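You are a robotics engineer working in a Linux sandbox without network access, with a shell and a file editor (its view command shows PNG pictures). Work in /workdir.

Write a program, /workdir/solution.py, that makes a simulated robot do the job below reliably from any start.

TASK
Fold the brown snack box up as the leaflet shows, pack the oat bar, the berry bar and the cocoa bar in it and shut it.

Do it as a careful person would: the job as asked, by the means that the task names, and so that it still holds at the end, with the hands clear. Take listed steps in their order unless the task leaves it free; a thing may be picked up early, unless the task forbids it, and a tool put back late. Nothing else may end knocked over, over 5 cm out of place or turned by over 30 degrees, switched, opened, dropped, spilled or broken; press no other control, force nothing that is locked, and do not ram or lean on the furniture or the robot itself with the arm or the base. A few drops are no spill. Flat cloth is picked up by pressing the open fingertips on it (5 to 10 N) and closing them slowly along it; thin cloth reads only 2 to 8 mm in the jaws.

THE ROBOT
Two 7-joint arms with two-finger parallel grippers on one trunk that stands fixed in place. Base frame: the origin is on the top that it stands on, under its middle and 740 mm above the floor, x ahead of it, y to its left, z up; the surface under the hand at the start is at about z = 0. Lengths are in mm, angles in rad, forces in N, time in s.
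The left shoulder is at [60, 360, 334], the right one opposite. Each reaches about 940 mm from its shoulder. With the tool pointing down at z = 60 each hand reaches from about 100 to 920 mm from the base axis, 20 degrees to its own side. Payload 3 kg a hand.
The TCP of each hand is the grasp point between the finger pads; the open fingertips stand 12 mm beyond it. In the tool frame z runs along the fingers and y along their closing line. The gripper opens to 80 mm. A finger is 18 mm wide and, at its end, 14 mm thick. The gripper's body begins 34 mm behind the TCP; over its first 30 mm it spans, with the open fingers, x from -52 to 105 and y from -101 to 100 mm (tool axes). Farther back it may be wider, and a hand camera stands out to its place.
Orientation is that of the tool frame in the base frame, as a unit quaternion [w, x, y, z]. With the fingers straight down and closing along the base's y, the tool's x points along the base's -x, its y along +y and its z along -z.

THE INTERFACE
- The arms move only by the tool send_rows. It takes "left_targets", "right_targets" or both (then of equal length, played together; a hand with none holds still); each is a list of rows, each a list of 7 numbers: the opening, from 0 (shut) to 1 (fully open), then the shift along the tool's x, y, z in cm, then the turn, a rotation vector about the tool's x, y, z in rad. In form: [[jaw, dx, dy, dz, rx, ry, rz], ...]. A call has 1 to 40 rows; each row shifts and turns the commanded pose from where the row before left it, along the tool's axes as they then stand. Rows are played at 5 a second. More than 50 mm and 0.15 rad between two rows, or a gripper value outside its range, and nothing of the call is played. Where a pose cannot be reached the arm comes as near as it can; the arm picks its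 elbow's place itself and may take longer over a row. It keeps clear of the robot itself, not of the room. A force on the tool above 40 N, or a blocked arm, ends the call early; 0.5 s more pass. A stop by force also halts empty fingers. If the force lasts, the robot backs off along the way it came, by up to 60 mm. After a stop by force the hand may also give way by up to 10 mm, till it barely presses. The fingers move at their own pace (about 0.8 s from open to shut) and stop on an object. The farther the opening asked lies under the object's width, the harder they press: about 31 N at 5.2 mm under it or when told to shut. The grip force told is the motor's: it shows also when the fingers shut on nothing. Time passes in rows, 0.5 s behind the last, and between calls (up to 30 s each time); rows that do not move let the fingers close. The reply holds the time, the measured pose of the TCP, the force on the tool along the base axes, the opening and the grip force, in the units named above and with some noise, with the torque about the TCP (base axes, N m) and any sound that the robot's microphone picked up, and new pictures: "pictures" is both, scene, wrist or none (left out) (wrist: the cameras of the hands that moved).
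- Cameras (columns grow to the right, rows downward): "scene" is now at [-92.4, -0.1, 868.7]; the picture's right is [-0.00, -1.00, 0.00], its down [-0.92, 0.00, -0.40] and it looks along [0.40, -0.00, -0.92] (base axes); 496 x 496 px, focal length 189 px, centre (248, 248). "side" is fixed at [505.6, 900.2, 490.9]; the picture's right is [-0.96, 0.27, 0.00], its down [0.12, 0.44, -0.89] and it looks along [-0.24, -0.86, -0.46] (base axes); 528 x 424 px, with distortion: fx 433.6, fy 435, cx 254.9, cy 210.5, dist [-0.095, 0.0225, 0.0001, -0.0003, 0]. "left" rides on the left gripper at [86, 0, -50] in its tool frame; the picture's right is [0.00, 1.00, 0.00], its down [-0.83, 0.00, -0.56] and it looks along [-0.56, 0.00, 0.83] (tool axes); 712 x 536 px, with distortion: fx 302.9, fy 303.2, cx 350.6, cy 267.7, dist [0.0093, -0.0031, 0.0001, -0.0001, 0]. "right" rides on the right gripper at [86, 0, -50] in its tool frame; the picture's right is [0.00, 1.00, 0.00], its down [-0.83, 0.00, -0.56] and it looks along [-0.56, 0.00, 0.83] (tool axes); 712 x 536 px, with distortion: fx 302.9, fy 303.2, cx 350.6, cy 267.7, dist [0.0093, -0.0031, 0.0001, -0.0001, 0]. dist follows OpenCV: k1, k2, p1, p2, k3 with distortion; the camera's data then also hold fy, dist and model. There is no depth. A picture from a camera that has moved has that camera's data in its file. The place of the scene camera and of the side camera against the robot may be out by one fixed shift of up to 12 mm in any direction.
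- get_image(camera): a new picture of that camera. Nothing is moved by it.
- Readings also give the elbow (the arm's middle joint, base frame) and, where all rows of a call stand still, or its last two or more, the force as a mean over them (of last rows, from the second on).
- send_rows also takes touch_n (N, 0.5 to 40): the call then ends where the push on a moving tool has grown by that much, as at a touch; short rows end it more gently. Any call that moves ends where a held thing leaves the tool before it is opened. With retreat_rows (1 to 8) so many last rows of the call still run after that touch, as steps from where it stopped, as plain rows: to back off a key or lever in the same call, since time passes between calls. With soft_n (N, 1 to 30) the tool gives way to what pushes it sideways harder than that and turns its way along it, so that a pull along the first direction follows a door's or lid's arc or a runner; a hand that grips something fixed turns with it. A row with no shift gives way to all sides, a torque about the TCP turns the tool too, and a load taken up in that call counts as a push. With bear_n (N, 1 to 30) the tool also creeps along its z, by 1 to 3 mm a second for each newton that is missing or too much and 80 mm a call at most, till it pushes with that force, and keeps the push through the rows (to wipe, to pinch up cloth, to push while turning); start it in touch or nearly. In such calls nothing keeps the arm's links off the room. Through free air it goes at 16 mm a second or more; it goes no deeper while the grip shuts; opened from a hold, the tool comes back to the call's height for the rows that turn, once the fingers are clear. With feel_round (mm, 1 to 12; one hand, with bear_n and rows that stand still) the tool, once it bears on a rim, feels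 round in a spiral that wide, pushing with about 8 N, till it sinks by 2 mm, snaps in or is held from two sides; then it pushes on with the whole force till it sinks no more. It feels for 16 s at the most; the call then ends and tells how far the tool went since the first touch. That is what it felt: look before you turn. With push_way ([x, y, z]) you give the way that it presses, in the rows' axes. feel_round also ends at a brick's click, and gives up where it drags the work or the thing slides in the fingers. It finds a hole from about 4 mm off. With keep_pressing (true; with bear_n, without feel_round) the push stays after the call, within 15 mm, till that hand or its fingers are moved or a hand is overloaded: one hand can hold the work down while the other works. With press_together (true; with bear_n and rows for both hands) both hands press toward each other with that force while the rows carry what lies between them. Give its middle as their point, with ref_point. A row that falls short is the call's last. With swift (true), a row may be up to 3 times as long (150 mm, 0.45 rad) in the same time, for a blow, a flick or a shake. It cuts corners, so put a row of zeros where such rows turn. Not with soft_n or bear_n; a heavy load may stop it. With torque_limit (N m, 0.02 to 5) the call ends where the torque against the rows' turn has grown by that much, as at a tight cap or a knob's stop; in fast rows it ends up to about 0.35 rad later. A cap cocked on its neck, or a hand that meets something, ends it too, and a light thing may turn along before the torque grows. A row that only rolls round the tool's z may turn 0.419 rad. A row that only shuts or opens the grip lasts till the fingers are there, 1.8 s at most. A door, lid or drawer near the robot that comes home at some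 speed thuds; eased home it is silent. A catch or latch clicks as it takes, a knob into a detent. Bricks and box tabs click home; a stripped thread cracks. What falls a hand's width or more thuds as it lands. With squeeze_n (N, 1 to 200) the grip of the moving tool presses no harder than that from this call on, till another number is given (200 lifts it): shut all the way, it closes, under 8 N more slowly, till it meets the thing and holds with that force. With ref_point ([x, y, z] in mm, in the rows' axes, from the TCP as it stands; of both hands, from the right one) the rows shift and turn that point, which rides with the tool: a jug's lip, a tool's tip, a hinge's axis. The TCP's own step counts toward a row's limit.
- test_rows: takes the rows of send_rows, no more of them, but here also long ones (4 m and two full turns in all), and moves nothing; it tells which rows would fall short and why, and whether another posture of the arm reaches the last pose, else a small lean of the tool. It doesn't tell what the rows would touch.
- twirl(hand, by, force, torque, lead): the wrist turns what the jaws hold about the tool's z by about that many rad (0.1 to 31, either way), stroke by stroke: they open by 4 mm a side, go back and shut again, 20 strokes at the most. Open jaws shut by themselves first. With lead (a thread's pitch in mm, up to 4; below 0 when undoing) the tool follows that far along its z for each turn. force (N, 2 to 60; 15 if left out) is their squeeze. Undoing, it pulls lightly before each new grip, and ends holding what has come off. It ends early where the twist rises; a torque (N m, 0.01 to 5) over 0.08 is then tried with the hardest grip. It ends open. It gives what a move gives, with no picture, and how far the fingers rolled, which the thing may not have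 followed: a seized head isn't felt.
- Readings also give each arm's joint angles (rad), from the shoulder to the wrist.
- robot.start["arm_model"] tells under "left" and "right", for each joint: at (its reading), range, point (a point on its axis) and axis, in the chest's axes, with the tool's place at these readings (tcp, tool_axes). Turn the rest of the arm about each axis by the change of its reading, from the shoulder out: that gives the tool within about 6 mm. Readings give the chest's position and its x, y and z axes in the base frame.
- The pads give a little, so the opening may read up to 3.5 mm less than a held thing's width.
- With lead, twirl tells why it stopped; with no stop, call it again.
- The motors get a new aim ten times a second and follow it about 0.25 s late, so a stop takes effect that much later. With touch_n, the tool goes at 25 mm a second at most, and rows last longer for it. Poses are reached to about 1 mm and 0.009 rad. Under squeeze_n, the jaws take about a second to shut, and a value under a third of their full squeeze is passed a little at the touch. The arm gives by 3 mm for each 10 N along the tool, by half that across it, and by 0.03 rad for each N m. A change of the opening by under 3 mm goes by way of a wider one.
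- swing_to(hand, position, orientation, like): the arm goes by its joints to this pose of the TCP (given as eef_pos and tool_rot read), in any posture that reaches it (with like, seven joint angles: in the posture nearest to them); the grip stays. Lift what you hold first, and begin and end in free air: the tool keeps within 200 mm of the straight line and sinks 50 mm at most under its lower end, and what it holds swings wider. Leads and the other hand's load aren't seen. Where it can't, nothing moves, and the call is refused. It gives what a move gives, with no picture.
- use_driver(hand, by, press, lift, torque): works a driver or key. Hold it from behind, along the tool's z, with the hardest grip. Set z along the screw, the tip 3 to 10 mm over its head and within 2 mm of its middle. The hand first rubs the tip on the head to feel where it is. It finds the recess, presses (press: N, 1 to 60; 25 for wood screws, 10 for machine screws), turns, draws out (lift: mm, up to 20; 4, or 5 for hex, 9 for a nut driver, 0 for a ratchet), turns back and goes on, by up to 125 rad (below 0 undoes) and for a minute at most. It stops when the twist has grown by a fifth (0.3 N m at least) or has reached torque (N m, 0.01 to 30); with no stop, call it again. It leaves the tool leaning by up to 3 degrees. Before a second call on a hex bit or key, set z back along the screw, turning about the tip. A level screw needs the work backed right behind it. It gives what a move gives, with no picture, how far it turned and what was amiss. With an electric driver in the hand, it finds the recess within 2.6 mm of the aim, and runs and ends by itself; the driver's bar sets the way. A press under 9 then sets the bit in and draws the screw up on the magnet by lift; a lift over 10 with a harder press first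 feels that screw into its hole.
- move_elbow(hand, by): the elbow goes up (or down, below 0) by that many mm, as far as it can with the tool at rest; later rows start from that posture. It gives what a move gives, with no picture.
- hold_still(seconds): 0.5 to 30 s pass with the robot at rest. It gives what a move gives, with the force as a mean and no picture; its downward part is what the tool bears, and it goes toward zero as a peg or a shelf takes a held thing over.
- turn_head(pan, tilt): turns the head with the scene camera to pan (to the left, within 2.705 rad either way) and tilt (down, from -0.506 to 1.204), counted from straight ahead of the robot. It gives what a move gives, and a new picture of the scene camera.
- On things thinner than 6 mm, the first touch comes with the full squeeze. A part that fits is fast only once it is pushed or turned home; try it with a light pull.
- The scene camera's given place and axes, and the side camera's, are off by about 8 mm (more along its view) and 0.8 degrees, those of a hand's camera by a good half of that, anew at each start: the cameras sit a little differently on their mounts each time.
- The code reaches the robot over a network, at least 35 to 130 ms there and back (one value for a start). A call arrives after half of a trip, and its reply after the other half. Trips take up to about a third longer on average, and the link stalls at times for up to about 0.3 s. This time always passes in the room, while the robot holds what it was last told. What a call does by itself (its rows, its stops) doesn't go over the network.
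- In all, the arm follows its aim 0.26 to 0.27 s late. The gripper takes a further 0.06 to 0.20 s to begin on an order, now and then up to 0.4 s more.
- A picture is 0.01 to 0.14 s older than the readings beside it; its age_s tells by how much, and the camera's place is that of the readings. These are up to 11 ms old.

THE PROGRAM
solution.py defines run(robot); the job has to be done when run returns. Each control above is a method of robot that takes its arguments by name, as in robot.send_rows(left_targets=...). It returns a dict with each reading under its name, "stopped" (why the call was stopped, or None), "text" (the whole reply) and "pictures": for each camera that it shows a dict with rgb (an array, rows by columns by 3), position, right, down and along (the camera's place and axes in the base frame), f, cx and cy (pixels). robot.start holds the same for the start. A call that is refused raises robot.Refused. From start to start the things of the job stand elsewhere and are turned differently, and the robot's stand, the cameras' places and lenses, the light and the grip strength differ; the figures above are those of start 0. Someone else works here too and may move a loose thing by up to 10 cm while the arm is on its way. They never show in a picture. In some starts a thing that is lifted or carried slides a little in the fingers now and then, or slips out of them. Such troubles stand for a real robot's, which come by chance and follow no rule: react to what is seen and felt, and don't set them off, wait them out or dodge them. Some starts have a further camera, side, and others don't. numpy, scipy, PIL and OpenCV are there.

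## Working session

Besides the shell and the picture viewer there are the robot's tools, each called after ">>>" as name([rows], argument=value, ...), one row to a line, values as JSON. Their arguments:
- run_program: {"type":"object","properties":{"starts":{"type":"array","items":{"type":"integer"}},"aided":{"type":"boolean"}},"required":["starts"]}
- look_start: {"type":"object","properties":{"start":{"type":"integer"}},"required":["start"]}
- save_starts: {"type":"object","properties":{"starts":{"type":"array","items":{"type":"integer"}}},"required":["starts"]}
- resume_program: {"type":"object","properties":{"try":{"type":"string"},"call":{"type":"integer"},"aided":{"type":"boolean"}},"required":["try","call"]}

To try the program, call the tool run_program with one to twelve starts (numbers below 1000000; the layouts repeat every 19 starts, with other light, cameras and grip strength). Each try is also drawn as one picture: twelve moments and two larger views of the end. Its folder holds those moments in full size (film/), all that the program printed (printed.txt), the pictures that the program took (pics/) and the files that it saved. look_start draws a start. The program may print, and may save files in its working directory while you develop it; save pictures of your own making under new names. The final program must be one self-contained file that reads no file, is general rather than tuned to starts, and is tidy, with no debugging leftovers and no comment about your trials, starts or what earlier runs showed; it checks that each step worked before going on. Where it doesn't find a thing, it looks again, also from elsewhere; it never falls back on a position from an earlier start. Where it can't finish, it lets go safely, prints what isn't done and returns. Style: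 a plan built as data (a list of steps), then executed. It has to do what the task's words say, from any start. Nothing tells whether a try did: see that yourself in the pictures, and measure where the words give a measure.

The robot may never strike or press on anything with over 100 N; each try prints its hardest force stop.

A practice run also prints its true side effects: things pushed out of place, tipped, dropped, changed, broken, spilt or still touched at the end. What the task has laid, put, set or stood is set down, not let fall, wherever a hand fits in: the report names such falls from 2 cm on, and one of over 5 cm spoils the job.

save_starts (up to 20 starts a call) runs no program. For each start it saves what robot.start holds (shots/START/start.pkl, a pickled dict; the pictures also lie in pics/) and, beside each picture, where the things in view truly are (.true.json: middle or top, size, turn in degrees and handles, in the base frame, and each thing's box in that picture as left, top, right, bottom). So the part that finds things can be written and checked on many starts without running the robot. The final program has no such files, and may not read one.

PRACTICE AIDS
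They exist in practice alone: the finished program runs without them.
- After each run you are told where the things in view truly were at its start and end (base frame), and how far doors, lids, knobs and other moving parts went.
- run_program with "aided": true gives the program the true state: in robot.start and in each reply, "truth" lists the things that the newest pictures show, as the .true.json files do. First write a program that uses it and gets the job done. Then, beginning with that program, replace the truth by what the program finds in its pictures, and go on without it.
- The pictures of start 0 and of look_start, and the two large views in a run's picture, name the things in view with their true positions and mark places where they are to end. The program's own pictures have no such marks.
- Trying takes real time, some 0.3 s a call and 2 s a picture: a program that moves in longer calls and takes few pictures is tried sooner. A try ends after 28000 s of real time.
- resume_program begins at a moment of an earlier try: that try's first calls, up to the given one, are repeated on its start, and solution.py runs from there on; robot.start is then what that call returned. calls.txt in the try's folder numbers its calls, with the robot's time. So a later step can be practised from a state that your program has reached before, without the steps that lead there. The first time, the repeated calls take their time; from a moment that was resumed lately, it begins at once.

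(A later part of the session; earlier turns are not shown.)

```bash
cd /workdir && cat ways.py
```

```text
# ---------------------------------------------------------------- where the fingers go

Edge = namedtuple('Edge', 'azimuth crease length')
EDGES = {'side+': Edge(0, 86.3, 49), 'side-': Edge(180, 86.3, 49), 'front': Edge(90, 91.5, 101),
         'flap': Edge(-90, 312, 41), 'wing+': Edge(0, 82, 41), 'wing-': Edge(180, 82, 41)}
BACK_CREASE = vec(0, -91.5, 1.5)


def sign_of(name):
    return 1 if name.endswith('+') else -1


def tips_at(box, p, R):
    return box.pose(p - R[:, 2] * TIP, R)


def lies_flat(box, u, v, azimuth):
    """Whether there is flat card under both open fingertips."""
    flat = [np.float32(PANELS[name][3]) for name, (R, _) in box.placements().items() if R[2, 2] > 0.995]
    tips = [vec(u, v, 0) + a * heading(azimuth) + b * heading(azimuth + 90) for a in (-15, 15) for b in (-62, 62)]
    return all(any(cv2.pointPolygonTest(outline, tuple(tip[:2]), False) >= 0 for outline in flat) for tip in tips)


def holding(box, spots, azimuths, leans=(0, -15, -30)):
    """Ways to press the card down with the open fingertips."""
    return [Way(hand, 1.0, [tips_at(box, vec(u, v, z), down(az, lean)) for z in (70, CARD)], abs(lean) / 10, (u, v, az, lean))
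            for (u, v), az in product(spots, azimuths) if lies_flat(box, u, v, az) for lean, hand in product(leans, OTHER)]


def holding_lid(box, spots, azimuths):
    """Ways to press the raised lid down on the table, which tips the tray up."""
    def on_lid(u, v, R, angle, above=0):
        T, R = rot(X, -angle), rot(X, -0.6 * angle) @ R
        p = BACK_CREASE + T @ (vec(u, v, CARD) - BACK_CREASE)
        return tips_at(box, p + Z * (above + 54 * abs(R[:, 1] @ T[:, 2])), R)

    raised = box.angles['back']
    return [Way(hand, 1.0, [on_lid(u, v, down(az, lean), *at) for at in ((raised, 25), (raised,), (raised / 2,), (0,))],
                abs(lean) / 10, (u, v, az, lean))
            for (u, v), az, lean, hand in product(spots, azimuths, (0, -15, -30), OTHER)]


class Lifter:
    """The flat side of the shut fingers, facing the free edge of a panel."""

    def __init__(self, box, edge, along, flipped):
        self.box, self.edge, self.along = box, edge, along
        self.R = rot(Z, edge.azimuth) @ rot(Y, -1.5) @ rot(X, 4) @ down(180 * flipped)
        self.face = vec(8.7 if flipped else -8.7, 0, TIP)
        self.inward = -box.R @ heading(edge.azimuth)

    def pose(self, out, z):
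        """The face's lower edge that far out from the crease and that high."""
        azimuth = self.edge.azimuth
        p = heading(azimuth) * (self.edge.crease + out) + heading(azimuth + 90) * self.along + Z * z
        return self.box.pose(p - self.R @ self.face, self.R)

    def place(self, p, R):
        p = self.box.local(p + R @ self.face)
        return p @ heading(self.edge.azimuth) - self.edge.crease, p[2]

    def folding(self, angle):
        """First the face pushes the panel's edge, then the fingertip its outside, at last straight down."""
        length = self.edge.length
        if angle < 80:
            return self.pose(length * cos(angle), length * sin(angle) - 10)
        radius = (length - 8) * (cos(136) / cos(angle) if angle > 136 else 1)
        return self.pose(radius * cos(angle) + 1.5 * sin(angle), 1.5 + radius * sin(angle) - 1.5 * cos(angle))


def lifting(box, name, alongs, end):
    edge, ways = EDGES[name], []
    for along, flipped, hand in product(alongs, (0, 1), OTHER):
        lifter = Lifter(box, edge, along, flipped)
        ways.append(Way(hand, 0.0, [lifter.pose(edge.length + 6, 70), lifter.pose(edge.length + 6, 1), lifter.pose(*end)],
                        abs(along - np.mean(alongs)) / 20 + 3 * flipped, (along, flipped)))
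    return ways


def side_ways(box, name):
    s = sign_of(name)
    spots = [(-s * d, v) for d in (30, 60) for v in (-60, -30, 0, 30, 60)]
    return (lifting(box, name, (-65, -35, 0, 35, 65), (-30, 30)), holding(box, spots, (0, 25, -25, 180, 155, 205)),
            lambda lifter, holder: max(0, abs(lifter[0] * s - holder[1]) - 25) / 3)


def peg(box, name, angle, azimuth, lean, z=16):
    """The shut fingers against the outside of an ear that stands at that angle."""
    su, sv, R = sign_of(name), 1 if name.startswith('front') else -1, down(azimuth, lean)
    along, normal = vec(-su * sin(angle), sv * cos(angle), 0), vec(-su * cos(angle), -sv * sin(angle), 0)
    radius = np.interp(angle, (10, 60), (51 + 3 * sv, 40))
    p = vec(su * 88, sv * 88, z + TIP) + along * radius - normal * (np.abs(normal @ R) @ vec(9.5, 16, 0) + 1.5)
    return box.pose(p, R)


def ear_ways(box, name, start, top):
    corner = vec(*PANELS[name][1])
    sweep = [(start, 70), *product(np.linspace(start, top, 5), [16])]
    pegs = [Way(hand, 0.0, [peg(box, name, a, az, lean, z) for a, z in sweep],
                abs(lean) / 3, (az, lean)) for az, lean, hand in product(range(0, 360, 30), (0, 12, -12), OTHER)]
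    spots = [spot for spot in product((-50, -20, 20, 50), (-210, -170, -115, -50, 0, 50, 115, 145))
             if 130 < norm(spot - corner) < 290]
    return (pegs, holding(box, spots, range(0, 360, 45), (0, -20)),
            lambda _, holder: max(0, norm(holder[:2] - corner) - 190) / 10)


def front_ways(box):
    return lifting(box, 'front', (-12, 0, 12), (-42, 50)), holding(box, [(u, -58) for u in (-20, 0, 20)], (-90,), (0,))


def inner_wall(front, top, inner, along):
    """A point on the inner wall's outside, as distance from the front crease and height."""
    total = front + top + inner
    return (47 * heading(front) + 7.1 * heading(front + top) + along * heading(total) + 1.5 * heading(total - 90)
            + 1.5 * Y)[:2]


def fork(box, u, azimuth, inner, outer, z):
    """Jaws astride the front wall, their pads that far outside its crease."""
    return (*tips_at(box, vec(u, 91.5 + (inner + outer) / 2, z), down(azimuth)), (outer - inner) / 80)


def fork_ways(box):
    forks = [Way(hand, 0.5, [fork(box, u, az, out, out + 40, z)[:2] for out, z in ((70, 110), (70, 72), (-25, 50), (-30, 20))],
                 abs(u) / 10, (u, az)) for u, az, hand in product((-48, -25, 0, 25, 48), (0, 180), OTHER)]
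    return (forks, holding(box, list(product((-20, 0, 20), (-118, -170))), (90, -90), (0, -20)),
            lambda _, holder: abs(holder[1] + 118) / 8)


def tipping(box, u, azimuth, angle, z=36):
    """A hand on the front wall, with the tray tipped that far about the back crease."""
    R = rot(X, angle)
    return box.pose(BACK_CREASE + R @ (vec(u, 88, z) - BACK_CREASE), R @ down(azimuth))


def tipping_ways(box):
    return [Way(hand, 0.5, [tipping(box, u, az, 0, 85)] + [tipping(box, u, az, a) for a in (0, 30, 60, 90)],
                abs(u) / 10, (u, az)) for u, az, hand in product((-30, 0, 30), (0, 180), OTHER)]


def lid_pressed(box):
    return box.folded({'floor': box.angles['back'], 'lid': 0})


def lid_part_ways(box, name):
    if name == 'flap':
        return (lifting(box, name, (-30, 0, 30), (-15, 25)),
                holding_lid(box, list(product((-15, 0, 15), (-180, -205))), (90, -90)))
    s = sign_of(name)
    return (lifting(box, name, (-270 * s, -240 * s, -210 * s), (-25, 12)),
            holding_lid(box, list(product((-30 * s, -55 * s), (-245, -225))), (0, 25, -25, 180, 155, 205)),
            lambda lifter, holder: max(0, abs(lifter[0] * s - holder[1]) - 20) / 3)


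# The lid's way over: angles of the back wall and the lid, the finger's distance from the lid's crease, the hand's tilt.
LID_WAY = [(20, 0, 162, 45), (41, 2, 162, 45), (53, 3, 162, 45), (68, 6, 150, 45), (80, 14, 148, 45), (88, 26, 120, 45),
           (90, 38, 68, 45), (90, 48, 66, 45), (90, 59, 67, 42), (90, 65, 68, 39), (90, 79, 68, 31.5), (90, 90, 68, 29.5)]


def pusher(box, u, azimuth, lean, total, behind=0, above=0):
    """The open jaws at the lid's outside: the front finger pushes it, the rear one ends behind the back wall."""
    back, _, reach, tilt = (np.interp(total, [b + a for b, a, _, _ in LID_WAY], column) for column in zip(*LID_WAY))
    R, across = rot(X, tilt) @ rot(Y, lean) @ down(azimuth), rot(X, tilt) @ Y
    normal, along = rot(X, -total) @ -Z, rot(X, -total) @ -Y
    p = BACK_CREASE + vec(u, -behind, above) + rot(X, -back) @ (-47 * Y) + normal * (1.5 + 8.7 * abs(normal @ R[:, 0]))
    if total < 60:
        p += 174.5 * along + rot(X, tilt - 15) @ (-11 * Z) - 14.3 * across
    else:
        p += reach * along + normal * 14.3 * max(0, -normal @ across)
    return tips_at(box, p - 40 * across, R)


def tucker(box, u, v, z, lean=25):
    """The shut fingers before the box; v and z are those of the lower edge that faces it."""
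    R = down(90, lean)
    return tips_at(box, vec(u, v, z) + 8.7 * R[:, 0], R)


def on_flap(box, u, total, flap, off=0, reach=22):
    a = 180 - total
    p = vec(-91.5, 48.5, 0) + 173 * heading(a) + reach * heading(a - flap) + (1.5 + off) * heading(a - flap + 90)
    return tucker(box, u, p[0], p[1])


def lid_path(box):
    """Total angles and offsets for the pusher; a lid that stands up by itself is met from behind."""
    start = box.angles['back'] + box.angles['lid']
    if start > 70:
        return [(138, 190, 75), (138, 190), (138, 90), (138,)]
    return [(start, 25, 75), (start, 25), (start,)] + [(b + a,) for b, a, _, _ in LID_WAY if start + 5 < b + a <= 138]


def shutting_ways(box):
    pushers = [Way('right', 1.0, [pusher(box, *how, *at) for at in lid_path(box) + [(180,)]], abs(how[0]) / 4 + how[2] / 2, how)
               for how in product((-20, 0, 20), (0, 180), (0, 10, 20))]
    tuckers = [Way('left', 0.0, [tucker(box, u, v, z, 30) for v, z in ((140, 125), (125, 45), (93.5, 40))]
                   + [tucker(box, u, 78, 55)], abs(u) / 10, u) for u in (-20, 0, 20)]
    return pushers, tuckers


def stops(box, goal, count):
    """The box on its way to the goal, never nearer to the leaflet than need be."""
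    way = [box.moved(box.xy + (goal.xy - box.xy) * k / count, box.yaw + (goal.yaw - box.yaw) * k / count)
           for k in range(count + 1)]
    for stop in way[1:-1]:
        stop.xy[0] -= max(0, stop.outline()[:, 0].max() - max(410, box.outline()[:, 0].max(), goal.outline()[:, 0].max()))
    return way


def trailed(box, spot, stiffness, by):
    """Where the blank gets to when one spot of it is drawn along: it trails behind like a cart."""
    arm, yaw = spot + 65 * Y, box.yaw
    for _ in range(6):
        yaw += math.degrees(np.cross(rot(Z, yaw) @ arm, by / 6)[2] / (arm @ arm + stiffness))
    return box.moved(box.at(*spot) + by - rot(Z, yaw) @ spot, yaw)


def sliding_ways(box, goal):
    """One corner of the shut fingers pressed on a flat panel; strokes that end nearer the goal cost less."""
    def miss(end):
        return (norm(end.xy - goal.xy) / 4 + 2 * max(0, abs(end.yaw - goal.yaw) - 17)
                + max(0, end.outline()[:, 0].max() - 410))

    ways = []
    for name, (R, _) in box.placements().items():
        outline = np.array(PANELS[name][3])
        middle, half = (outline.min(0) + outline.max(0)) / 2, np.ptp(outline, axis=0) / 2
        spread = [(-50, 0, 50) if size > 80 else (0,) for size in half]
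        for offset, longest in product(product(*spread), (170, 70)) if R[2, 2] > 0.995 and half.min() > 15 else ():
            spot = vec(*middle + offset, 0)
            by = box.moved(goal.xy, np.clip(box.yaw, goal.yaw - 12, goal.yaw + 12)).at(*spot) - box.at(*spot)
            by *= min(1, longest / max(norm(by), 1))
            end = trailed(box, spot, 150 ** 2 + 11 * half @ half, by)
            if miss(end) < miss(box) - 1.5:
                tip, cost = box.at(*spot) + CARD * Z, miss(end)
                ways += [Way(hand, 0.0, [(p + 65 * Z, R), (p, R), (p + 1.08 * by, R), (p + by + 70 * Z, R)], cost, end)
                         for azimuth, hand in product(range(0, 360, 45), OTHER)
                         for R in [down(azimuth, -10, 8)] for p in [tip - R @ vec(-8.7, 14.3, TIP)]]
    return ways


def hooking_ways(box, by):
    """The open fingers behind the shut box's far wall, to draw it toward the robot."""
    return [Way(hand, 1.0, [tips_at(box, vec(u, 0, z), down(*attitude)) for u, z in ((104, 100), (104, 39), (100 - by, 39))])
            for attitude, hand in product(((180, 10), (0, -10)), OTHER)]


def on_wall(box, u, v, azimuth, z):
    return box.pose((u, v, z), down(azimuth))


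def carrying_ways(box, goal):
    walls, way = [sign_of(name) for name in ('side+', 'side-') if box.angles[name] > 65], stops(box, goal, 4)
    return [Way(hand, 0.5, [on_wall(stop, s * 89, v, az, z) for stop, z in ((box, 85), *product(way, [low]), (goal, 85))],
                abs(v) / 20 + (low - 36) / 4 + max(0, *(-np.sign(BASE[hand][1]) * stop.at(s * 89, v, 0)[1] - 100 for stop in way)) / 4,
                (s * 89, v, az, low))
            for s, v, az, low, hand in product(walls, (-50, 0, 50), (90, -90), (36, 45), OTHER)]


def on_leaflet(xy, yaw, side, back=0, before=0, lift=0):
    """The jaws astride the middle of the leaflet's top edge, or that far back from it and before the sheet."""
    up = vec(0.477, 0, 0.879) / math.hypot(0.477, 0.879)
    R = rot(Z, yaw) @ np.c_[side * Y, np.cross(-up, side * Y), -up]
    return np.r_[xy, lift] + rot(Z, yaw) @ (vec(49, 0, 264) + up * (back - 18) + np.cross(up, Y) * before), R


def leaflet_ways(place, goal):
    return [Way(hand, 0.8, [on_leaflet(*at, side, back, 12) for at, back in ((place, 70), (place, 0), (goal, 0), (goal, 70))],
                4 * (side * BASE[hand][1] < 0), side) for side, hand in product((1, -1), OTHER)]


# Where a bar lies: the middle of its underside and the direction of its length.
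Place = namedtuple('Place', 'x y z yaw')


def block(place, size):
    return rot(Z, place.yaw), vec(*place[:3]) + Z * size[2] / 2, size / 2


def footprint(place, length=BAR[0], width=BAR[1]):
    grid = np.array(list(product(np.linspace(-0.5, 0.5, 13), np.linspace(-0.5, 0.5, 7), (0,))))
    return vec(*place[:3]) + grid * (length, width, 0) @ rot(Z, place.yaw).T


def reaches_into(place, area, margin=8):
    corners = footprint(place, *(BAR[:2] + 2 * margin))[[0, 6, 90, 84], :2]
    return cv2.intersectConvexConvex(area, np.float32(corners))[0] > 0


def on_bar(place, lean=0, above=0):
    return vec(*place[:3]) + Z * (7 + TIP + above + 6 * abs(sin(lean))), down(place.yaw, lean)


def bar_ways(places, leans, hands, lift):
    """The jaws across a bar that lies, or is to lie, at one of the places; these come with their costs."""
    return [Way(hand, 0.65, [on_bar(turned, lean, above) for above in (max(lift, 70), 0, lift)], cost + abs(lean) / 4, (turned, lean))
            for (place, cost), turn, lean, hand in product(places, (0, 180), leans, hands)
            for turned in [place._replace(yaw=place.yaw + turn)]]


def dragging_ways(place, by):
    """The half open fingertips pressed on a bar's top, the hand lying along it."""
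    top = vec(*place[:3]) + Z * (BAR[2] + TIP)
    return [Way(hand, 0.5, [(p, down(place.yaw + turn)) for p in (top + 65 * Z, top, top + by)])
            for turn, hand in product((90, -90), OTHER)]


def viewing_ways(target, distance, hands, azimuths):
    """Ways to have a hand's camera look at the target from that far, best from straight above."""
    return [Way(hand, 1.0, [(target - R @ (distance * vec(-sin(24), 0, cos(24)) + vec(86, 0, -50)), R)], (lean + 24) / 2)
            for hand, az, lean in product(hands, azimuths, (-24, -5, 15)) for R in [down(az, lean)]]
```

```bash
cd /workdir && sed -n 1,310p job.py
```

```text
# ---------------------------------------------------------------- the job

ATTEMPTS = 5
LEAFLET_ASIDE = 512         # the leaflet stands this far out while the box is folded
WORK_AREA = [(0, -425), (425, -425), (425, 345), (0, 345)]
SURVEY = [(330, 440), (400, -450), (230, 0), (200, 520), (200, -520), (480, 250), (480, -250), (200, 250), (200, -250)]
BAR_IGNORES = ('box', 'ahead')
IN_TRAY = {'oat': (-62, -62), 'berry': (0, -25), 'cocoa': (38, 38)}     # v where a bar is set down and where it ends


class Job:
    def __init__(self, robot):
        self.room = Room()
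        self.arms = Arms(robot, self.room)
        self.eyes = Eyes(self.arms)
        self.places, self.leaflet_home, self.overview = {}, None, (None, [])

    @property
    def box(self):
        return self.room.box

    # ---- looking

    def view(self, target, distance=300, hands=OTHER, azimuths=range(0, 360, 45)):
        """A picture of the target by a hand's camera, if one can get there."""
        ways = [way._replace(cost=way.cost + norm(way.poses[0][0] - self.arms.aim[way.hand][0]) / 60
                             + 3 * norm(rotvec(way.poses[0][1].T @ self.arms.aim[way.hand][1])))
                for way in viewing_ways(target, distance, hands, azimuths)]
        track = self.arms.choose(ways)
        if not track:
            return []
        self.arms.park(OTHER[track.way.hand])
        return self.eyes.take(self.arms.begin(track))

    def viewpoints(self):
        """Pictures of the table from ever other places."""
        for hand in OTHER:
            self.arms.park(hand)
        if self.overview[0] is not self.arms.reply:
            self.overview = (self.arms.reply, self.eyes.take('scene', *OTHER))
        yield self.overview[1]
        for target in SURVEY:
            yield self.view(vec(*target, 0), 400) + self.eyes.take('scene')

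    def search(self, what, find):
        for views in self.viewpoints():
            found = find(views)
            if found is not None:
                return found
        raise Trouble(f'the {what} is nowhere to be seen')

    def locate_bar(self, name):
        self.note(name, self.search(f'{name} bar', lambda views: self.eyes.find_bar(views, name)))

    def note(self, name, place):
        self.places[name], self.room.things[name] = place, block(place, SIZES[name])

    def confirm(self, *hands, panels=(), within=8):
        """Makes sure that the box still lies where the hands have come to, and takes its exact place."""
        before, box = self.box, self.eyes.fit_box(self.eyes.take(*hands), self.box, panels)
        if box is not None:
            self.room.box = box
        if box is None or norm(box.xy - before.xy) > within or abs(box.yaw - before.yaw) > within / 2.5:
            raise Trouble('the box is not where it was')

    def inspect(self, panels=(), expected=None):
        """Looks at the box from above and measures those creases."""
        for turn, distance in ((None, 300), (90, 330), (180, 380)):
            points = self.box.outline(panels or ['floor'])
            target = (points.min(0) + points.max(0) + self.box.at(0, 0, 0)) / 3 * (1, 1, 0) + 30 * Z
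            azimuths = range(0, 360, 45) if turn is None else [turn + a for a in (0, 30, -30, 180, 150, 210)]
            views = self.view(target, distance, azimuths=azimuths) + self.eyes.take('scene')
            box = (self.eyes.fit_box(views, self.box, panels, expected)
                   or self.eyes.find_box(views, self.box, panels, expected))
            if box:
                self.room.box = box
                return
        self.room.box = self.search('box', lambda views: self.eyes.find_box(views, self.box, panels, expected))

    def find_things(self):
        for hand in OTHER:
            self.arms.rise(hand, 360)
        self.room.easel = self.leaflet_home = self.search('leaflet', self.eyes.find_leaflet)
        self.room.box = self.search('box', lambda views: self.eyes.find_box(views, self.box))
        self.room.wall = self.eyes.find_wall(next(self.viewpoints())) or self.room.wall

    def calibrate(self):
        """Views of the flat blank from several sides show how the cameras really sit."""
        views = []
        for hand, (azimuth, distance) in product(OTHER, ((0, 340), (100, 240), (180, 300), (-100, 240))):
            target = self.box.at(0, -70 + 110 * np.sign(BASE[hand][1]), 0)
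            views += self.view(np.maximum(target, (130, -300, 0)), distance, [hand], [azimuth + a for a in (0, 25, -25)])
        views += next(self.viewpoints())
        self.room.box = self.search('box', lambda latest: self.eyes.find_box(latest, self.box))
        if not self.eyes.calibrate(views, self.box):
            raise Trouble('the pictures of the blank do not agree')
        battery = self.eyes.find_bar(views, 'battery')
        if battery:
            self.note('battery', battery)

    # ---- making room

    def move_leaflet(self, goal):
        arms = self.arms
        for attempt in range(3):
            self.room.easel = xy, yaw = self.search('leaflet', self.eyes.find_leaflet)
            if norm(xy - goal[0]) < 12 + 6 * attempt and abs(yaw - goal[1]) < 3 + attempt:
                return
            track = arms.choose(leaflet_ways((xy, yaw), goal), ('easel', 'ahead'))
            if not track or attempt == 2:
                raise Trouble('the leaflet does not get to its place')
            hand, side = arms.begin(track), track.way.detail
            seen = self.eyes.find_leaflet(self.eyes.take('scene', OTHER[hand]))
            if seen is None or norm(seen[0] - xy) < 20:
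                if arms.move(hand, track.way.poses[1], touch_n=4, may_stop=True):
                    arms.move(hand, (*on_leaflet(xy, yaw, side), 0.3), step=6)
                    arms.grip(hand, 0.0)
                    arms.move(hand, on_leaflet(xy, yaw, side, lift=3), on_leaflet(*goal, side, lift=3),
                              on_leaflet(*goal, side), step=8, may_stop=True)
                    arms.grip(hand, 0.8)
                    arms.shift(hand, on_leaflet(*goal, side, before=12)[0] - on_leaflet(*goal, side)[0])
                arms.shift(hand, -70 * arms.aim[hand][1][:, 2], step=20)
            arms.rise(hand, 340)

    def set_leaflet_aside(self):
        self.move_leaflet((vec(LEAFLET_ASIDE, self.leaflet_home[0][1]), 0))

    def put_leaflet_back(self):
        if self.leaflet_home:
            self.move_leaflet(self.leaflet_home)

    def make_way_for_leaflet(self):
        """Draws the box toward the robot till the leaflet's place is free."""
        if self.leaflet_home:
            xy, yaw = self.leaflet_home
            foot = xy[0] - 96.5 - 210 * abs(sin(yaw))
            by = min(self.box.outline()[:, 0].max() + 15 - foot, self.box.xy[0] - 150)
            if by > 10 and self.box.angles['lid'] > 75:
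                self.draw_back(by)
            elif by > 10:
                self.bring(self.box.moved(self.box.xy - (by, 0), self.box.yaw))

    def work_area(self):
        return cv2.convexHull(np.float32([*WORK_AREA, *self.box.outline()[:, :2]]))

    def clear_bar(self, name):
        for other in IN_TRAY:
            self.locate_bar(other)
        if reaches_into(self.places[name], self.work_area()):
            self.park_bar(name)
            self.locate_bar(name)
            if reaches_into(self.places[name], self.work_area()):
                raise Trouble(f'the {name} bar is still in the way')

    def park_bar(self, name):
        """Lays a bar on a bare piece of table beside the work, where a hand gets at it easily."""
        place, area = self.places[name], self.work_area()
        self.room.things.pop(name, None)
        picks = self.arms.options(bar_ways([(place, 0)], (0, 18, -18, 36, -30), OTHER, 45), BAR_IGNORES)
        if not picks:
            return self.drag_bar(name)
        spots = [Place(x, y, 0, yaw) for x, y, yaw in product(range(190, 570, 30), range(-680, 640, 30), (0, 90))
                 if x < 500 or abs(y - self.room.easel[0][1]) > 420]
        spots = [(spot, norm(vec(*spot[:2]) - place[:2]) / 25) for spot in spots if not reaches_into(spot, area, 15)
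                 and block_gap(footprint(spot), 0, self.room.things.values()) > 35]
        for views in self.viewpoints():
            bare = [(spot, cost) for spot, cost in spots if self.eyes.bare(views, footprint(spot, 150, 96))]
            handy = {t.way.detail[0]._replace(yaw=t.way.detail[0].yaw % 180): t.way.cost
                     for t in self.arms.options(bar_ways(bare, (0,), OTHER, 65), BAR_IGNORES) if t.room > 12}
            if self.move_bar(name, picks, list(handy.items()), 45):
                return
        raise Trouble(f'no free place for the {name} bar')

    def drag_bar(self, name):
        """Draws a bar away from the leaflet, where a hand cannot get astride it."""
        place = self.places[name]
        track = self.arms.choose(dragging_ways(place, vec(-15, 45 * np.sign(place.y - self.room.easel[0][1]), 0)), BAR_IGNORES)
        if not track:
            raise Trouble(f'the {name} bar is out of reach')
        hand = self.arms.begin(track)
        by = vec(*self.confirm_bar(hand, name, place)[:3]) - place[:3]
        self.drag(hand, *[(p + by, R) for p, R in track.way.poses[1:]], 5)

    def confirm_bar(self, hand, name, place):
        seen = self.eyes.find_bar(self.eyes.take(hand), name)
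        if seen is None or norm(vec(*seen[:2]) - place[:2]) > 30 or abs(wrap(seen.yaw - place.yaw, 180)) > 20:
            raise Trouble(f'the {name} bar is not where it was')
        return seen._replace(yaw=place.yaw + wrap(seen.yaw - place.yaw, 180))

    def move_bar(self, name, picks, goals, lift):
        """Picks a bar up and sets it down at one of the goals; returns the hand, or None if none can."""
        arms = self.arms
        puts = {(hand, lean): arms.options(bar_ways(goals, (lean,), (hand,), lift), BAR_IGNORES)[:40]
                for hand, lean in {(pick.way.hand, pick.way.detail[1]) for pick in picks}}
        pairs = [(merit(min(pick.room, put.room), pick.cost + put.cost + 4 * norm(put.Q[-1] - pick.Q[-1])), pick, put)
                 for pick in picks for put in puts[pick.way.hand, pick.way.detail[1]]]
        if not pairs:
            return None
        _, pick, put = max(pairs, key=lambda pair: pair[0])
        hand, (start, lean) = pick.way.hand, pick.way.detail
        arms.park(OTHER[hand])
        arms.begin(pick)
        start, goal = self.confirm_bar(hand, name, start), put.way.detail[0]
        arms.move(hand, on_bar(start, lean, 40))
        arms.move(hand, on_bar(start, lean), touch_n=4)
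        arms.grip(hand, 0.0, squeeze_n=16)
        self.room.carrier = hand
        for motion in (lambda: arms.move(hand, on_bar(start, lean, lift), step=20), lambda: arms.glide(hand, put.Q[-1]),
                       lambda: arms.move(hand, on_bar(goal, lean, 24), step=20)):
            if arms.width(hand) < 12:
                raise Trouble(f'the {name} bar is not in the fingers')
            motion()
        arms.move(hand, on_bar(goal, lean, -1), touch_n=3, may_stop=True)
        self.set_down(hand)
        self.note(name, goal)
        return hand

    def set_down(self, hand):
        self.room.carrier = None
        self.arms.grip(hand, min(1.0, (max(self.arms.width(hand), 34) + 12) / 80), squeeze_n=200)
        self.arms.rise(hand)

    def bring(self, goal):
        """Takes the box to where both hands can work on it; with a wall to grip, that goes exactly."""
        walled, battery = self.box.angles['side+'] > 65, self.places.get('battery')
        while battery and block_gap(footprint(battery, *BATTERY[:2]) + CARD * Z, 0, goal.blocks()) < 10:
            goal = goal.moved(goal.xy - (5, 0), goal.yaw)
        for _ in range(10):
            if norm(goal.xy - self.box.xy) < 9 and abs(goal.yaw - self.box.yaw) < (2.5 if walled else 24):
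                return
            (self.carry if walled else self.slide)(goal)
        raise Trouble('the box does not get to its place')

    def reach_box(self, ways, ignore=(), within=15):
        """Has a hand ready for the best of these ways, which it returns."""
        track = self.arms.choose(ways, ignore)
        if not track:
            raise Trouble('no hand gets at the box')
        self.confirm(self.arms.begin(track), within=within)
        return track.way

    def drag(self, hand, start, end, force):
        """Presses the fingertips on a thing and slides it over the table."""
        arms = self.arms
        arms.move(hand, (start[0] + 5 * Z, start[1]))
        arms.move(hand, still=10, bear_n=force, push=-Z)
        arms.shift(hand, end[0] - start[0], step=4, bear_n=force, push=-Z, may_stop=True)
        arms.rise(hand, start[0][2] + 70)

    def slide(self, goal):
        way = self.reach_box(sliding_ways(self.box, goal), within=8)
        self.drag(way.hand, *way.poses[1:3], 10)
        self.room.box = way.detail
        self.inspect()

    def carry(self, goal):
        arms = self.arms
        way = self.reach_box([way._replace(cost=way.cost + 40 * (parts - 1), detail=(*way.detail, parts))
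                              for parts in (1, 2, 4) for way in carrying_ways(self.box, stops(self.box, goal, parts)[1])])
        hand, (*grip, parts) = way.hand, way.detail
        end = stops(self.box, goal, parts)[1]
        count = math.ceil(max(norm(end.xy - self.box.xy) / 15, abs(end.yaw - self.box.yaw) / 4, 1))
        path = [on_wall(stop, *grip) for stop in stops(self.box, end, count)]
        arms.move(hand, path[0])
        arms.grip(hand, 0.0)
        arms.move(hand, *path[1:], may_stop=True)
        self.room.box = end
        arms.grip(hand, 0.5)
        arms.rise(hand)
        self.confirm(hand, within=30)

    def draw_back(self, by):
        way = self.reach_box(hooking_ways(self.box, by), ('easel', 'box'), within=4)
        self.arms.move(way.hand, way.poses[1], touch_n=5)
        self.arms.move(way.hand, way.poses[2], step=8)
        self.arms.shift(way.hand, 6 * X)
        self.arms.rise(way.hand, 120)
        self.room.box = self.box.moved(self.box.at(-by, 0, 0), self.box.yaw)
        self.inspect()

    # ---- folding

    def plan_pair(self, workers, holders, extra=lambda worker, holder: 0, ignore=(), then=None):
        holders, box = self.room.tracks(holders, ignore), self.box
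        self.room.box = then or box
        workers, self.room.box = self.room.tracks(workers), box
        worker, holder, room = best_pair(workers, holders, extra)
        if room < LEAST_ROOM:
            raise Trouble('there is no room for both hands')
        return worker, holder

    def begin_pair(self, *ways, ignore=(), panels=()):
        worker, holder = self.plan_pair(*ways, ignore=ignore)
        self.arms.engaged.add(self.arms.begin(worker))
        self.arms.begin(holder)
        self.arms.engaged.clear()
        self.confirm(*OTHER, panels=panels)
        return worker.way, holder.way

    def hold(self, hand, pose, force=25):
        """Presses the card on the table till this hand moves again."""
        self.arms.move(hand, (pose[0] + Z * (6 + 9 * abs(pose[1][2, 0])), pose[1]), step=25)
        self.arms.move(hand, still=8, bear_n=7, push=-Z)
        self.arms.shift(hand, -Z * (force - 7) / 6)
        self.arms.move(hand, still=4, bear_n=force, push=-Z, keep_pressing=True)
        self.arms.engaged.add(hand)

    def hold_for(self, *ways, force=25, **options):
```

```bash
cd /workdir && sed -n 311,600p job.py
```

```text
        """Holds the card down with one hand and has the other ready; returns that one's way."""
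        worker, holder = self.begin_pair(*ways, **options)
        u, v, azimuth, lean = holder.detail
        self.hold(holder.hand, tips_at(self.box, vec(u, v, CARD), down(azimuth, lean)), force)
        return worker.hand, worker.detail

    def catch(self, hand, lifter, push):
        """Rubs a panel's edge up off the table; the first pass only loosens the crease."""
        arms, length, met, loose = self.arms, lifter.edge.length, None, False
        for _ in range(6):
            arms.move(hand, lifter.pose(length + 6, 12), lifter.pose(length + 4, 5))
            arms.move(hand, still=7, bear_n=3)
            arms.move(hand, still=8, bear_n=push, push=lifter.inward)
            met = met or lifter.place(*arms.pose(hand))[0]
            rise = np.linspace(0, 0.55 * length, 8) if loose else np.linspace(0, 12 + length / 4, 7)
            outs = np.sqrt(length ** 2 - (rise + loose * length / 8) ** 2)
            p, R = arms.aim[hand]
            arms.move(hand, *[(p + lifter.inward * (outs[0] - out) + Z * z, R) for out, z in zip(outs[1:], rise[1:])],
                      bear_n=push, push=lifter.inward)
            held = -arms.force(hand) @ lifter.inward > 2
            if held and loose:
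                return met
            loose = loose or held
            arms.move(hand, lifter.pose(length + 8, lifter.place(*arms.pose(hand))[1] + 4))
        raise Trouble('the edge slips off the finger')

    def fold_over(self, hand, name, detail, top, seconds):
        """Bends a panel well past where it is to stay, since it springs back."""
        arms, edge, angle = self.arms, EDGES[name], self.box.angles[name]
        lifter, length = Lifter(self.box, edge, *detail), edge.length
        if angle > 35:
            arms.move(hand, lifter.pose(length + 6, length * sin(min(angle, 50)) - 12))
        else:
            met = self.catch(hand, lifter, 17)
            if angle < 5:
                lifter.edge = edge._replace(crease=edge.crease + np.clip(met + 2 - length, -4, 4))
        path = [lifter.folding(a) for a in (58, 65, 75, *np.linspace(90, top, 2 + int(top - 90) // 12))]
        arms.move(hand, *path, step=8)
        arms.wait(seconds)
        arms.move(hand, *path[::-1], lifter.pose(length * cos(50) + 5, length - 8), step=10)
        arms.move(hand, lifter.pose(length * cos(50) + 10, length + 45))

    def fold_side(self, name):
        hand, detail = self.hold_for(*side_ways(self.box, name))
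        self.fold_over(hand, name, detail, 142, 10)

    def fold_ear(self, name):
        start = self.box.angles[name] - 20
        hand, detail = self.hold_for(*ear_ways(self.box, name, start, 160), force=14)
        path = [peg(self.box, name, a, *detail) for a in np.linspace(start, 160, 13)]
        self.arms.move(hand, peg(self.box, name, start, *detail, 70), path[0], step=25)
        self.arms.move(hand, *path[1:], step=7)
        self.arms.wait(1)
        self.arms.move(hand, *path[:4:-2])
        self.arms.rise(hand)

    def raise_front(self):
        """Bends the front wall up and its upper creases over."""
        arms = self.arms
        hand, detail = self.hold_for(*front_ways(self.box), ignore=('box',))
        lifter, length = Lifter(self.box, EDGES['front'], *detail), EDGES['front'].length
        self.catch(hand, lifter, 12)
        arms.move(hand, *[lifter.pose(length * cos(a), length * sin(a) - 14) for a in (55, 68, 80, 88)], step=10)
        over = [lifter.pose(*inner_wall(80, top, top / 5, 35)) for top in (30, 42, 54, 66, 78)]
        arms.move(hand, *over, step=8)
        arms.wait(2)
        arms.move(hand, *over[3:0:-1], lifter.pose(10, 85), lifter.pose(35, 85), lifter.pose(45, 115), step=15)

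    def roll_over(self):
        """One finger rolls the inner wall in, the other backs the front wall; sliding down both, they set the tabs."""
        arms, chain = self.arms, ('front', 'top', 'inner')
        hand, (u, azimuth) = self.hold_for(*fork_ways(self.box), force=18, panels=chain)

        def go(*points, **options):
            arms.move(hand, *[fork(self.box, u, azimuth, *point) for point in points], **{'step': 8, **options})

        def behind(front, top, inner, off=0):
            out, z = inner_wall(front, top, inner, 36)
            return out + 14.3 + off, out + 54.3 + off, z

        front, top, inner = (self.box.angles[name] for name in chain)
        if front + top + inner > 240:
            go((-30, 15, 75), (-30, 15, 12), step=20)
        else:
            go(behind(front, top, inner, 12), step=40)
            go(behind(front, top, inner), behind((front + 83) / 2, top + 3, inner + 1),
               behind(83, min(top + 12, 66), min(inner + 4, 12)), behind(84, 72, 13), behind(85, 80, 15))
            go((-25, 33, 52), step=40, still=1)
            go((-24, 33, 39), *[(-23, outer, 38) for outer in (26, 19, 12, 5)], still=1)
            go((-26, 2, 28), (-30, 2, 18), (-30, 2, 11))
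        for inside in (-23, -16, -9):
            go((inside, 2, 11), still=2, may_stop=True)
        go((-3, -3, 11), step=40, still=4, squeeze_n=24, may_stop=True)
        if arms.width(hand) < 12:
            for jaw, rows in ((0.0, 14), (0.2, 10)):
                arms.grip(hand, jaw, squeeze_n=6, may_stop=True)
                arms.move(hand, still=rows, bear_n=24, may_stop=True)
        arms.grip(hand, 0.4, squeeze_n=200, may_stop=True)

    def raise_back(self):
        """Tips the tray over its back crease, while the lid lies on the table."""
        arms, way = self.arms, self.reach_box(tipping_ways(self.box), within=8)
        hand, path = way.hand, [tipping(self.box, *way.detail, a) for a in np.linspace(0, 90, 16)]
        arms.move(hand, path[0])
        arms.grip(hand, 0.0)
        arms.move(hand, *path[1:])
        arms.wait(10)
        arms.move(hand, *path[-2:0:-1])
        arms.move(hand, path[0], touch_n=6, may_stop=True)
        arms.grip(hand, 0.5)

    def fold_on_lid(self, name, top, seconds):
        arms, standing = self.arms, self.box
        worker, holder = self.plan_pair(*lid_part_ways(standing, name), ignore=('box',), then=lid_pressed(standing))
        other = arms.begin(holder)
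        self.confirm(other, within=10)
        arms.move(other, *holder.way.poses[1:-1], step=20)
        self.hold(other, holder.way.poses[-1])
        self.room.box = lid_pressed(self.box)
        try:
            hand = arms.begin(worker)
            self.confirm(*OTHER, panels=('floor',), within=15)
            self.fold_over(hand, name, worker.way.detail, top, seconds)
            arms.park(hand)
            arms.release(other)
            arms.move(other, *holder.way.poses[-2::-1], step=20)
        finally:
            self.room.box = self.box.folded({part: standing.angles[part] for part in ('floor', 'back', 'lid')})

    # ---- packing and shutting

    def misplaced(self, name):
        corners = self.box.local(footprint(self.places[name]))
        return np.abs(corners[:, 0]).max() > 76 or not -92 < corners[:, 1].min() < corners[:, 1].max() < IN_TRAY[name][1] + 27

    def pack(self, name):
        arms, (first, last) = self.arms, IN_TRAY[name]
        self.locate_bar(name)
        if self.misplaced(name):
            goals = [(Place(*self.box.at(0, first, CARD), self.box.yaw), 0)]
            behind_lid = self.box.local(vec(*self.places[name][:3]))[1] < -90
            lift = self.box.outline()[:, 2].max() + 15 if behind_lid else 65
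            self.room.things.pop(name)
            picks = arms.options(bar_ways([(self.places[name], 0)], (0,), OTHER, lift), BAR_IGNORES)
            hand = self.move_bar(name, picks, goals, lift)
            if not hand:
                self.park_bar(name)
                raise Trouble(f'the {name} bar is hard to reach')
            if last != first:
                R = arms.aim[hand][1]
                arms.grip(hand, 0.0)
                arms.move(hand, *[(self.box.at(0, first + 44, z), R) for z in (85, 45)])
                arms.move(hand, (self.box.at(0, first + 44, 24), R), touch_n=4)
                arms.move(hand, (self.box.at(0, last + 32, 24), R), step=5)
                arms.move(hand, *[(self.box.at(0, last + 38, z), R) for z in (24, 85)])
        views = self.view(self.box.at(0, 0, 20))
        self.room.box = self.eyes.fit_box(views, self.box) or self.box
        place = self.eyes.find_bar(views, name)
        if place is not None:
            self.note(name, place)
        if place is None or self.misplaced(name):
            raise Trouble(f'the {name} bar does not lie in its place in the box')

    def shut(self):
        """The right hand swings the lid over, the left one stops the box and tucks the flap in."""
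        arms, path = self.arms, lid_path(self.box)
        pusher_way, tucker_way = self.begin_pair(*shutting_ways(self.box))
        u = tucker_way.detail

        def push(*path, step):
            arms.move('right', *[pusher(self.box, *pusher_way.detail, *at) for at in path], step=step)

        arms.move('left', tucker(self.box, u, 125, 45, 30), tucker(self.box, u, 93.5, 40, 30), step=20)
        push(path[1], step=40)
        push(*path[2:], step=12)
        arms.move('left', tucker(self.box, u, 140, 45, 30), tucker(self.box, u, 140, 125))
        push([149], [155], step=6)
        self.room.box = self.box.folded({'back': 90, 'lid': 62})
        self.confirm(*OTHER, panels=('lid', 'flap'), within=20)
        flap = self.box.angles['flap']
        push([156], step=3)
        arms.move('left', on_flap(self.box, u, 156, flap, 25, 50), on_flap(self.box, u, 156, flap, 10))
        arms.move('left', *[on_flap(self.box, u, 156, a) for a in np.linspace(flap, 104, 7)], step=5)
        for total in (159, 162, 165, 168):
            push([total], step=3)
            arms.move('left', on_flap(self.box, u, total, 105), step=5)
        push([171], step=3)
        arms.shift('left', self.box.R @ vec(0, 15, 6), step=8)
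        push([175], [180], step=3)
        arms.rise('left', 120)
        arms.wait(2)
        arms.shift('right', self.box.R @ vec(0, -30, 110))

    # ---- carrying the plan out

    def let_go(self):
        arms = self.arms
        if self.room.carrier:
            if arms.width(self.room.carrier) > 12:
                arms.shift(self.room.carrier, Z * (15 - arms.aim[self.room.carrier][0][2]), touch_n=3, may_stop=True)
            self.set_down(self.room.carrier)
        for hand in sorted(OTHER, key=lambda hand: hand in arms.engaged):
            if arms.jaw[hand] == 0 and arms.width(hand) > 1:
                arms.grip(hand, 0.5, may_stop=True)
            arms.rise(hand)

    def holds(self, result):
        """Whether the creases stand within the given ranges."""
        self.inspect(tuple(result), {name: (low + high) / 2 for name, (low, high) in result.items()})
        return all(low <= self.box.angles[name] <= high for name, (low, high) in result.items())

    def carry_out(self, step):
        """Tries a step till it has worked; returns why not if it does not."""
        self.room.barred.clear()
        for _ in range(ATTEMPTS):
            reason = None
            try:
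                if step.station:
                    self.bring(self.box.moved(step.station[:2], step.station[2]))
                step.action(self, *step.arguments)
            except (Trouble, self.arms.robot.Refused) as trouble:
                reason = str(trouble)
            try:
                self.let_go()
                if step.result:
                    worked = self.holds(step.result) and self.arms.clicks >= step.clicks
                    reason = None if worked else reason or 'the card does not stay folded'
                elif reason and step.station:
                    self.inspect()
            except (Trouble, self.arms.robot.Refused) as trouble:
                reason = str(trouble)
            if not reason:
                return None
        return reason

    def withdraw(self):
        for hand in OTHER:
            self.arms.park(hand)


# words, action and its arguments, where the box lies for it (x, y, yaw), the range for each crease afterwards, tabs heard
Step = namedtuple('Step', 'words action arguments station result clicks', defaults=((), None, None, 0))
SHUT = {'back': (80, 98), 'lid': (85, 100)}

PLAN = [
    Step('find the box and the leaflet', Job.find_things),
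    Step('set the leaflet aside', Job.set_leaflet_aside),
    Step('calibrate the cameras', Job.calibrate),
    *[Step(f'take the {name} bar out of the way', Job.clear_bar, (name,)) for name in IN_TRAY],
    Step('fold the first side wall up', Job.fold_side, ('side+',), (212, -40, -12), {'side+': (72, 96)}),
    Step('fold the second side wall up', Job.fold_side, ('side-',), (212, -30, -90), {'side-': (72, 96)}),
    *[Step('fold an ear in', Job.fold_ear, (name,), station, {name: (72, 110)})
      for name, station in (('front ear-', (212, -30, -90)), ('front ear+', (212, -30, -90)),
                            ('back ear+', (255, -40, 0)), ('back ear-', (255, -40, 0)))],
    Step('fold the front wall up', Job.raise_front, (), (285, -60, 0), {'front': (28, 75), 'top': (15, 70), 'inner': (-10, 30)}),
    Step('roll the front wall over till its tabs click', Job.roll_over, (), (285, -60, 0),
         {'front': (80, 98), 'top': (65, 110), 'inner': (70, 115)}, 2),
    Step('fold the back wall up', Job.raise_back, (), (292, 20, 0), {'back': (18, 52)}),
    Step('fold the flap', Job.fold_on_lid, ('flap', 108, 2), (285, 238, 0), {'flap': (42, 80)}),
    Step('fold the first wing', Job.fold_on_lid, ('wing+', 160, 10), (225, 190, 0), {'wing+': (85, 105)}),
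    Step('fold the second wing', Job.fold_on_lid, ('wing-', 160, 10), (300, 232, 0), {'wing-': (85, 105)}),
    *[Step(f'pack the {name} bar', Job.pack, (name,), (316, 33, 0)) for name in IN_TRAY],
    Step('shut the lid', Job.shut, (), (316, 33, 0), SHUT)]

TIDYING = [
    Step("move the box out of the leaflet's place", Job.make_way_for_leaflet),
    Step('put the leaflet back', Job.put_leaflet_back),
    Step('take the hands away', Job.withdraw)]


def run(robot):
    job = Job(robot)
    for steps in (PLAN, TIDYING):
        for k, step in enumerate(steps):
            reason = job.carry_out(step)
            if reason:
                print(f'Could not {step.words}: {reason}. Not done:', '; '.join(later.words for later in steps[k:]))
                break
```

```bash
cd /workdir && cat looks.py res.py lg.sh; ls shots/0 shots/0/pics; cat shots/0/pics/*scene*.true.json | head -c 2500; ls runs | tail -20
```

```text
import pickle,cv2,numpy as np
def load(run):
    f=open(f'/workdir/runs/{run}/looks.pkl','rb'); shots={}; calls=[]; step=''
    try:
        while True:
            r=pickle.load(f)
            if r[0]=='shot': shots[r[1]]={'camera':r[2],'pic':r[3],'readings':r[4]}
            else:
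                calls.append(dict(zip(('fn','ids','args','out','truth','step','n'),r[1:])))
                for i in r[2]:
                    if i in shots: shots[i].setdefault('step',r[6])
    except (EOFError,pickle.UnpicklingError): pass
    return shots,calls
def pic(s):
    p=dict(s['pic']); p['rgb']=cv2.imdecode(p['rgb'],1); return p
def sheet(ims,cols,name='/workdir/pics/m.png',w=None):
    w=w or 1400//cols; ims=[cv2.resize(i,(w,int(w*i.shape[0]/i.shape[1])),interpolation=cv2.INTER_AREA if i.shape[1]>w else cv2.INTER_CUBIC) for i in ims]; h=max(i.shape[0] for i in ims)
    out=np.zeros((h*((len(ims)+cols-1)//cols),w*cols,3),np.uint8)
    for k,i in enumerate(ims): out[k//cols*h:k//cols*h+i.shape[0],k%cols*w:k%cols*w+w]=i
    cv2.imwrite(name,out[...,::-1])
def label(im,t): im=np.ascontiguousarray(im); cv2.putText(im,t,(3,14),0,0.45,(255,255,0),1,cv2.LINE_AA); return im
from ev import *
acc={}; names=list(PANELS); OFF={}
for run in RUNS:
    r=Rec(run); c=r.first('calibrate'); V=r.views(c['ids']); b=Box(**c['truth']['box'])
    d=adjust(V,lambda d:box_pieces(b.moved(b.xy+d[:2],b.yaw+d[2])),(20,20,5),'card',(16,12,8,5,3,2,2,2,2),None,('left','right','scene'))
    b2=b.moved(b.xy+d[:2],b.yaw+d[2]); line=[]; OFF[run]=r.eyes.offsets
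    for v in V:
        e=v.edges(box_pieces(b2),'card',4); ok=e.contrast>.7; line.append(f'{v.camera[0]}{ok.sum()}:{e.shift[ok].mean() if ok.any() else 0:.1f}/{e.shift[ok].std() if ok.any() else 0:.1f}')
        if v.camera!='scene':
            for k,l,s,dist,ac in zip(e.piece[ok],e.local[ok],e.shift[ok],e.distance[ok],e.across[ok]):
                if dist<380 and abs(ac[2])<.6: acc.setdefault((names[k],round(l[0],1),round(l[1],1)),[]).append(s/norm(ac[:2]))
    print(run[-2:],d,*line)
pickle.dump(OFF,open('off.pkl','wb'))
for n in names:
    L=[(u,v) for u,v,_ in PANEL_SHAPES[n].rim.round(1) if len(acc.get((n,u,v),[]))>5]
    print(n,' '.join(f'({u:.0f},{v:.0f}){np.median(acc[n,u,v]):.1f}' for u,v in L[::2]))
# lg.sh RUN FROMSTEP NLINES [SKIP]
awk "/STEP $2 /{f=1} f" runs/$1/log.txt | grep -v "swing off\|fit_box\|begin\|swing " | sed -E 's/stopped in row/STOP/; s/\(the readings.*//; s/the force on the tool//; s/side\+=[0-9]+ side-=[0-9]+ //; s/be\+=[0-9]+ be-=[0-9]+ //; s/ +/ /g; s/send_ //' | cut -c1-150 | tail -n +${4:-1} | head -$3
shots/0:
pics
start.pkl

shots/0/pics:
000_left.json
000_left.png
000_left.true.json
000_right.json
000_right.png
000_right.true.json
000_scene.json
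000_scene.png
000_scene.true.json
000_side.json
000_side.png
000_side.true.json
{"time_s": 0.0, "things": [{"name": "brown snack box", "centre": [191.0, -192.0, 2.0], "size": [173.0, 183.0, 3.0], "yaw": 169.0, "tilt": 0, "foot_top_z": [0.0, 3.0], "box": [265, 245, 307, 286]}, {"name": "oat bar", "centre": [277.0, 389.0, 10.0], "size": [120.0, 36.0, 19.0], "yaw": 148.0, "tilt": 0, "foot_top_z": [0.0, 19.0], "box": [156, 236, 178, 259]}, {"name": "brown snack box inside", "top": [191.0, -194.0, 3.0], "size": [146.0, 146.0], "yaw": 169.0}, {"name": "berry bar", "centre": [452.0, 433.0, 10.0], "size": [120.0, 36.0, 19.0], "yaw": 47.0, "tilt": 0, "foot_top_z": [0.0, 19.0], "box": [155, 208, 174, 225]}, {"name": "cocoa bar", "centre": [421.0, -520.0, 10.0], "size": [120.0, 36.0, 19.0], "yaw": -11.0, "tilt": 0, "foot_top_z": [0.0, 19.0], "box": [341, 212, 350, 232]}, {"name": "charging chart", "centre": [761.0, -50.0, 133.0], "size": [420.0, 193.0, 265.0], "yaw": 90.0, "tilt": 0, "foot_top_z": [0.0, 265.0], "box": [217, 138, 303, 186]}, {"name": "battery pack", "centre": [500.0, 270.0, 13.0], "size": [68.0, 140.0, 26.0], "yaw": -168.0, "tilt": 0, "foot_top_z": [0.0, 26.0], "box": [182, 200, 210, 217]}, {"name": "leaflet", "centre": [461.0, -100.0, 133.0], "size": [420.0, 193.0, 265.0], "yaw": -82.0, "tilt": 0, "foot_top_z": [0.0, 265.0], "box": [219, 166, 317, 237]}, {"name": "battery pack", "centre": [960.0, 150.0, 28.0], "size": [68.0, 140.0, 26.0], "yaw": 90.0, "tilt": 0, "foot_top_z": [15.0, 41.0]}, {"name": "battery pack", "centre": [960.0, 260.0, 28.0], "size": [68.0, 140.0, 26.0], "yaw": 90.0, "tilt": 0, "foot_top_z": [15.0, 41.0]}, {"name": "brown snack box left back ear", "centre": [277.0, -326.0, 2.0], "handles": [[263.0, -344.0, 2.0]], "moves": "turns", "axis": [-0.98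, 0.2, 0.0], "pivot": [283.0, -300.0, 2.0], "now": 0.0, "shut_open": [90.0, 0.0], "box": [307, 243, 318, 253]}, {"name": "brown snack box left side", "centre": [299.0, -213.0, 2.0], "moves": "turns", "axis": [-0.2, -0.98, 0.0], "pivot": [276.0, -209.0, 2.0], "now": 0.0, "shut_open": [90.0, 0.0], "box": [271, 236, 307, 251]}, {"name": "brown snack box left front ear", "centre": [322.0, -98.0, 2.0], "handles": [[317.0, -74.0, 2.0]], "moves": "turns", "axis": [0.98, -0.2, 0.0], "pivot": [317.0, -127.0, 2.0], "now": -0.0, "shut_open": [90.0, 0.0], "box": [260, 235, 272, 244]}, {"name": "brown snack box left lid wing", "centre": [245.0, -436.0, 2.0], "handles": [[255.0, -448.0, 2.0]], "moves": "turns", "axis": [-0.2, -0.98, 0.0], "pivot": [228.0, -429.0, 2.0], "now": 0.0, 090_start27
090_start35
090_start36
091_start27
092_start20
092_start42
092_start46
092_start54
093_start46
094_start8
095_start8
096_start8
097_start8
098_start8
099_start8
100_start22
100_start24
100_start25
100_start26
100_start38
```

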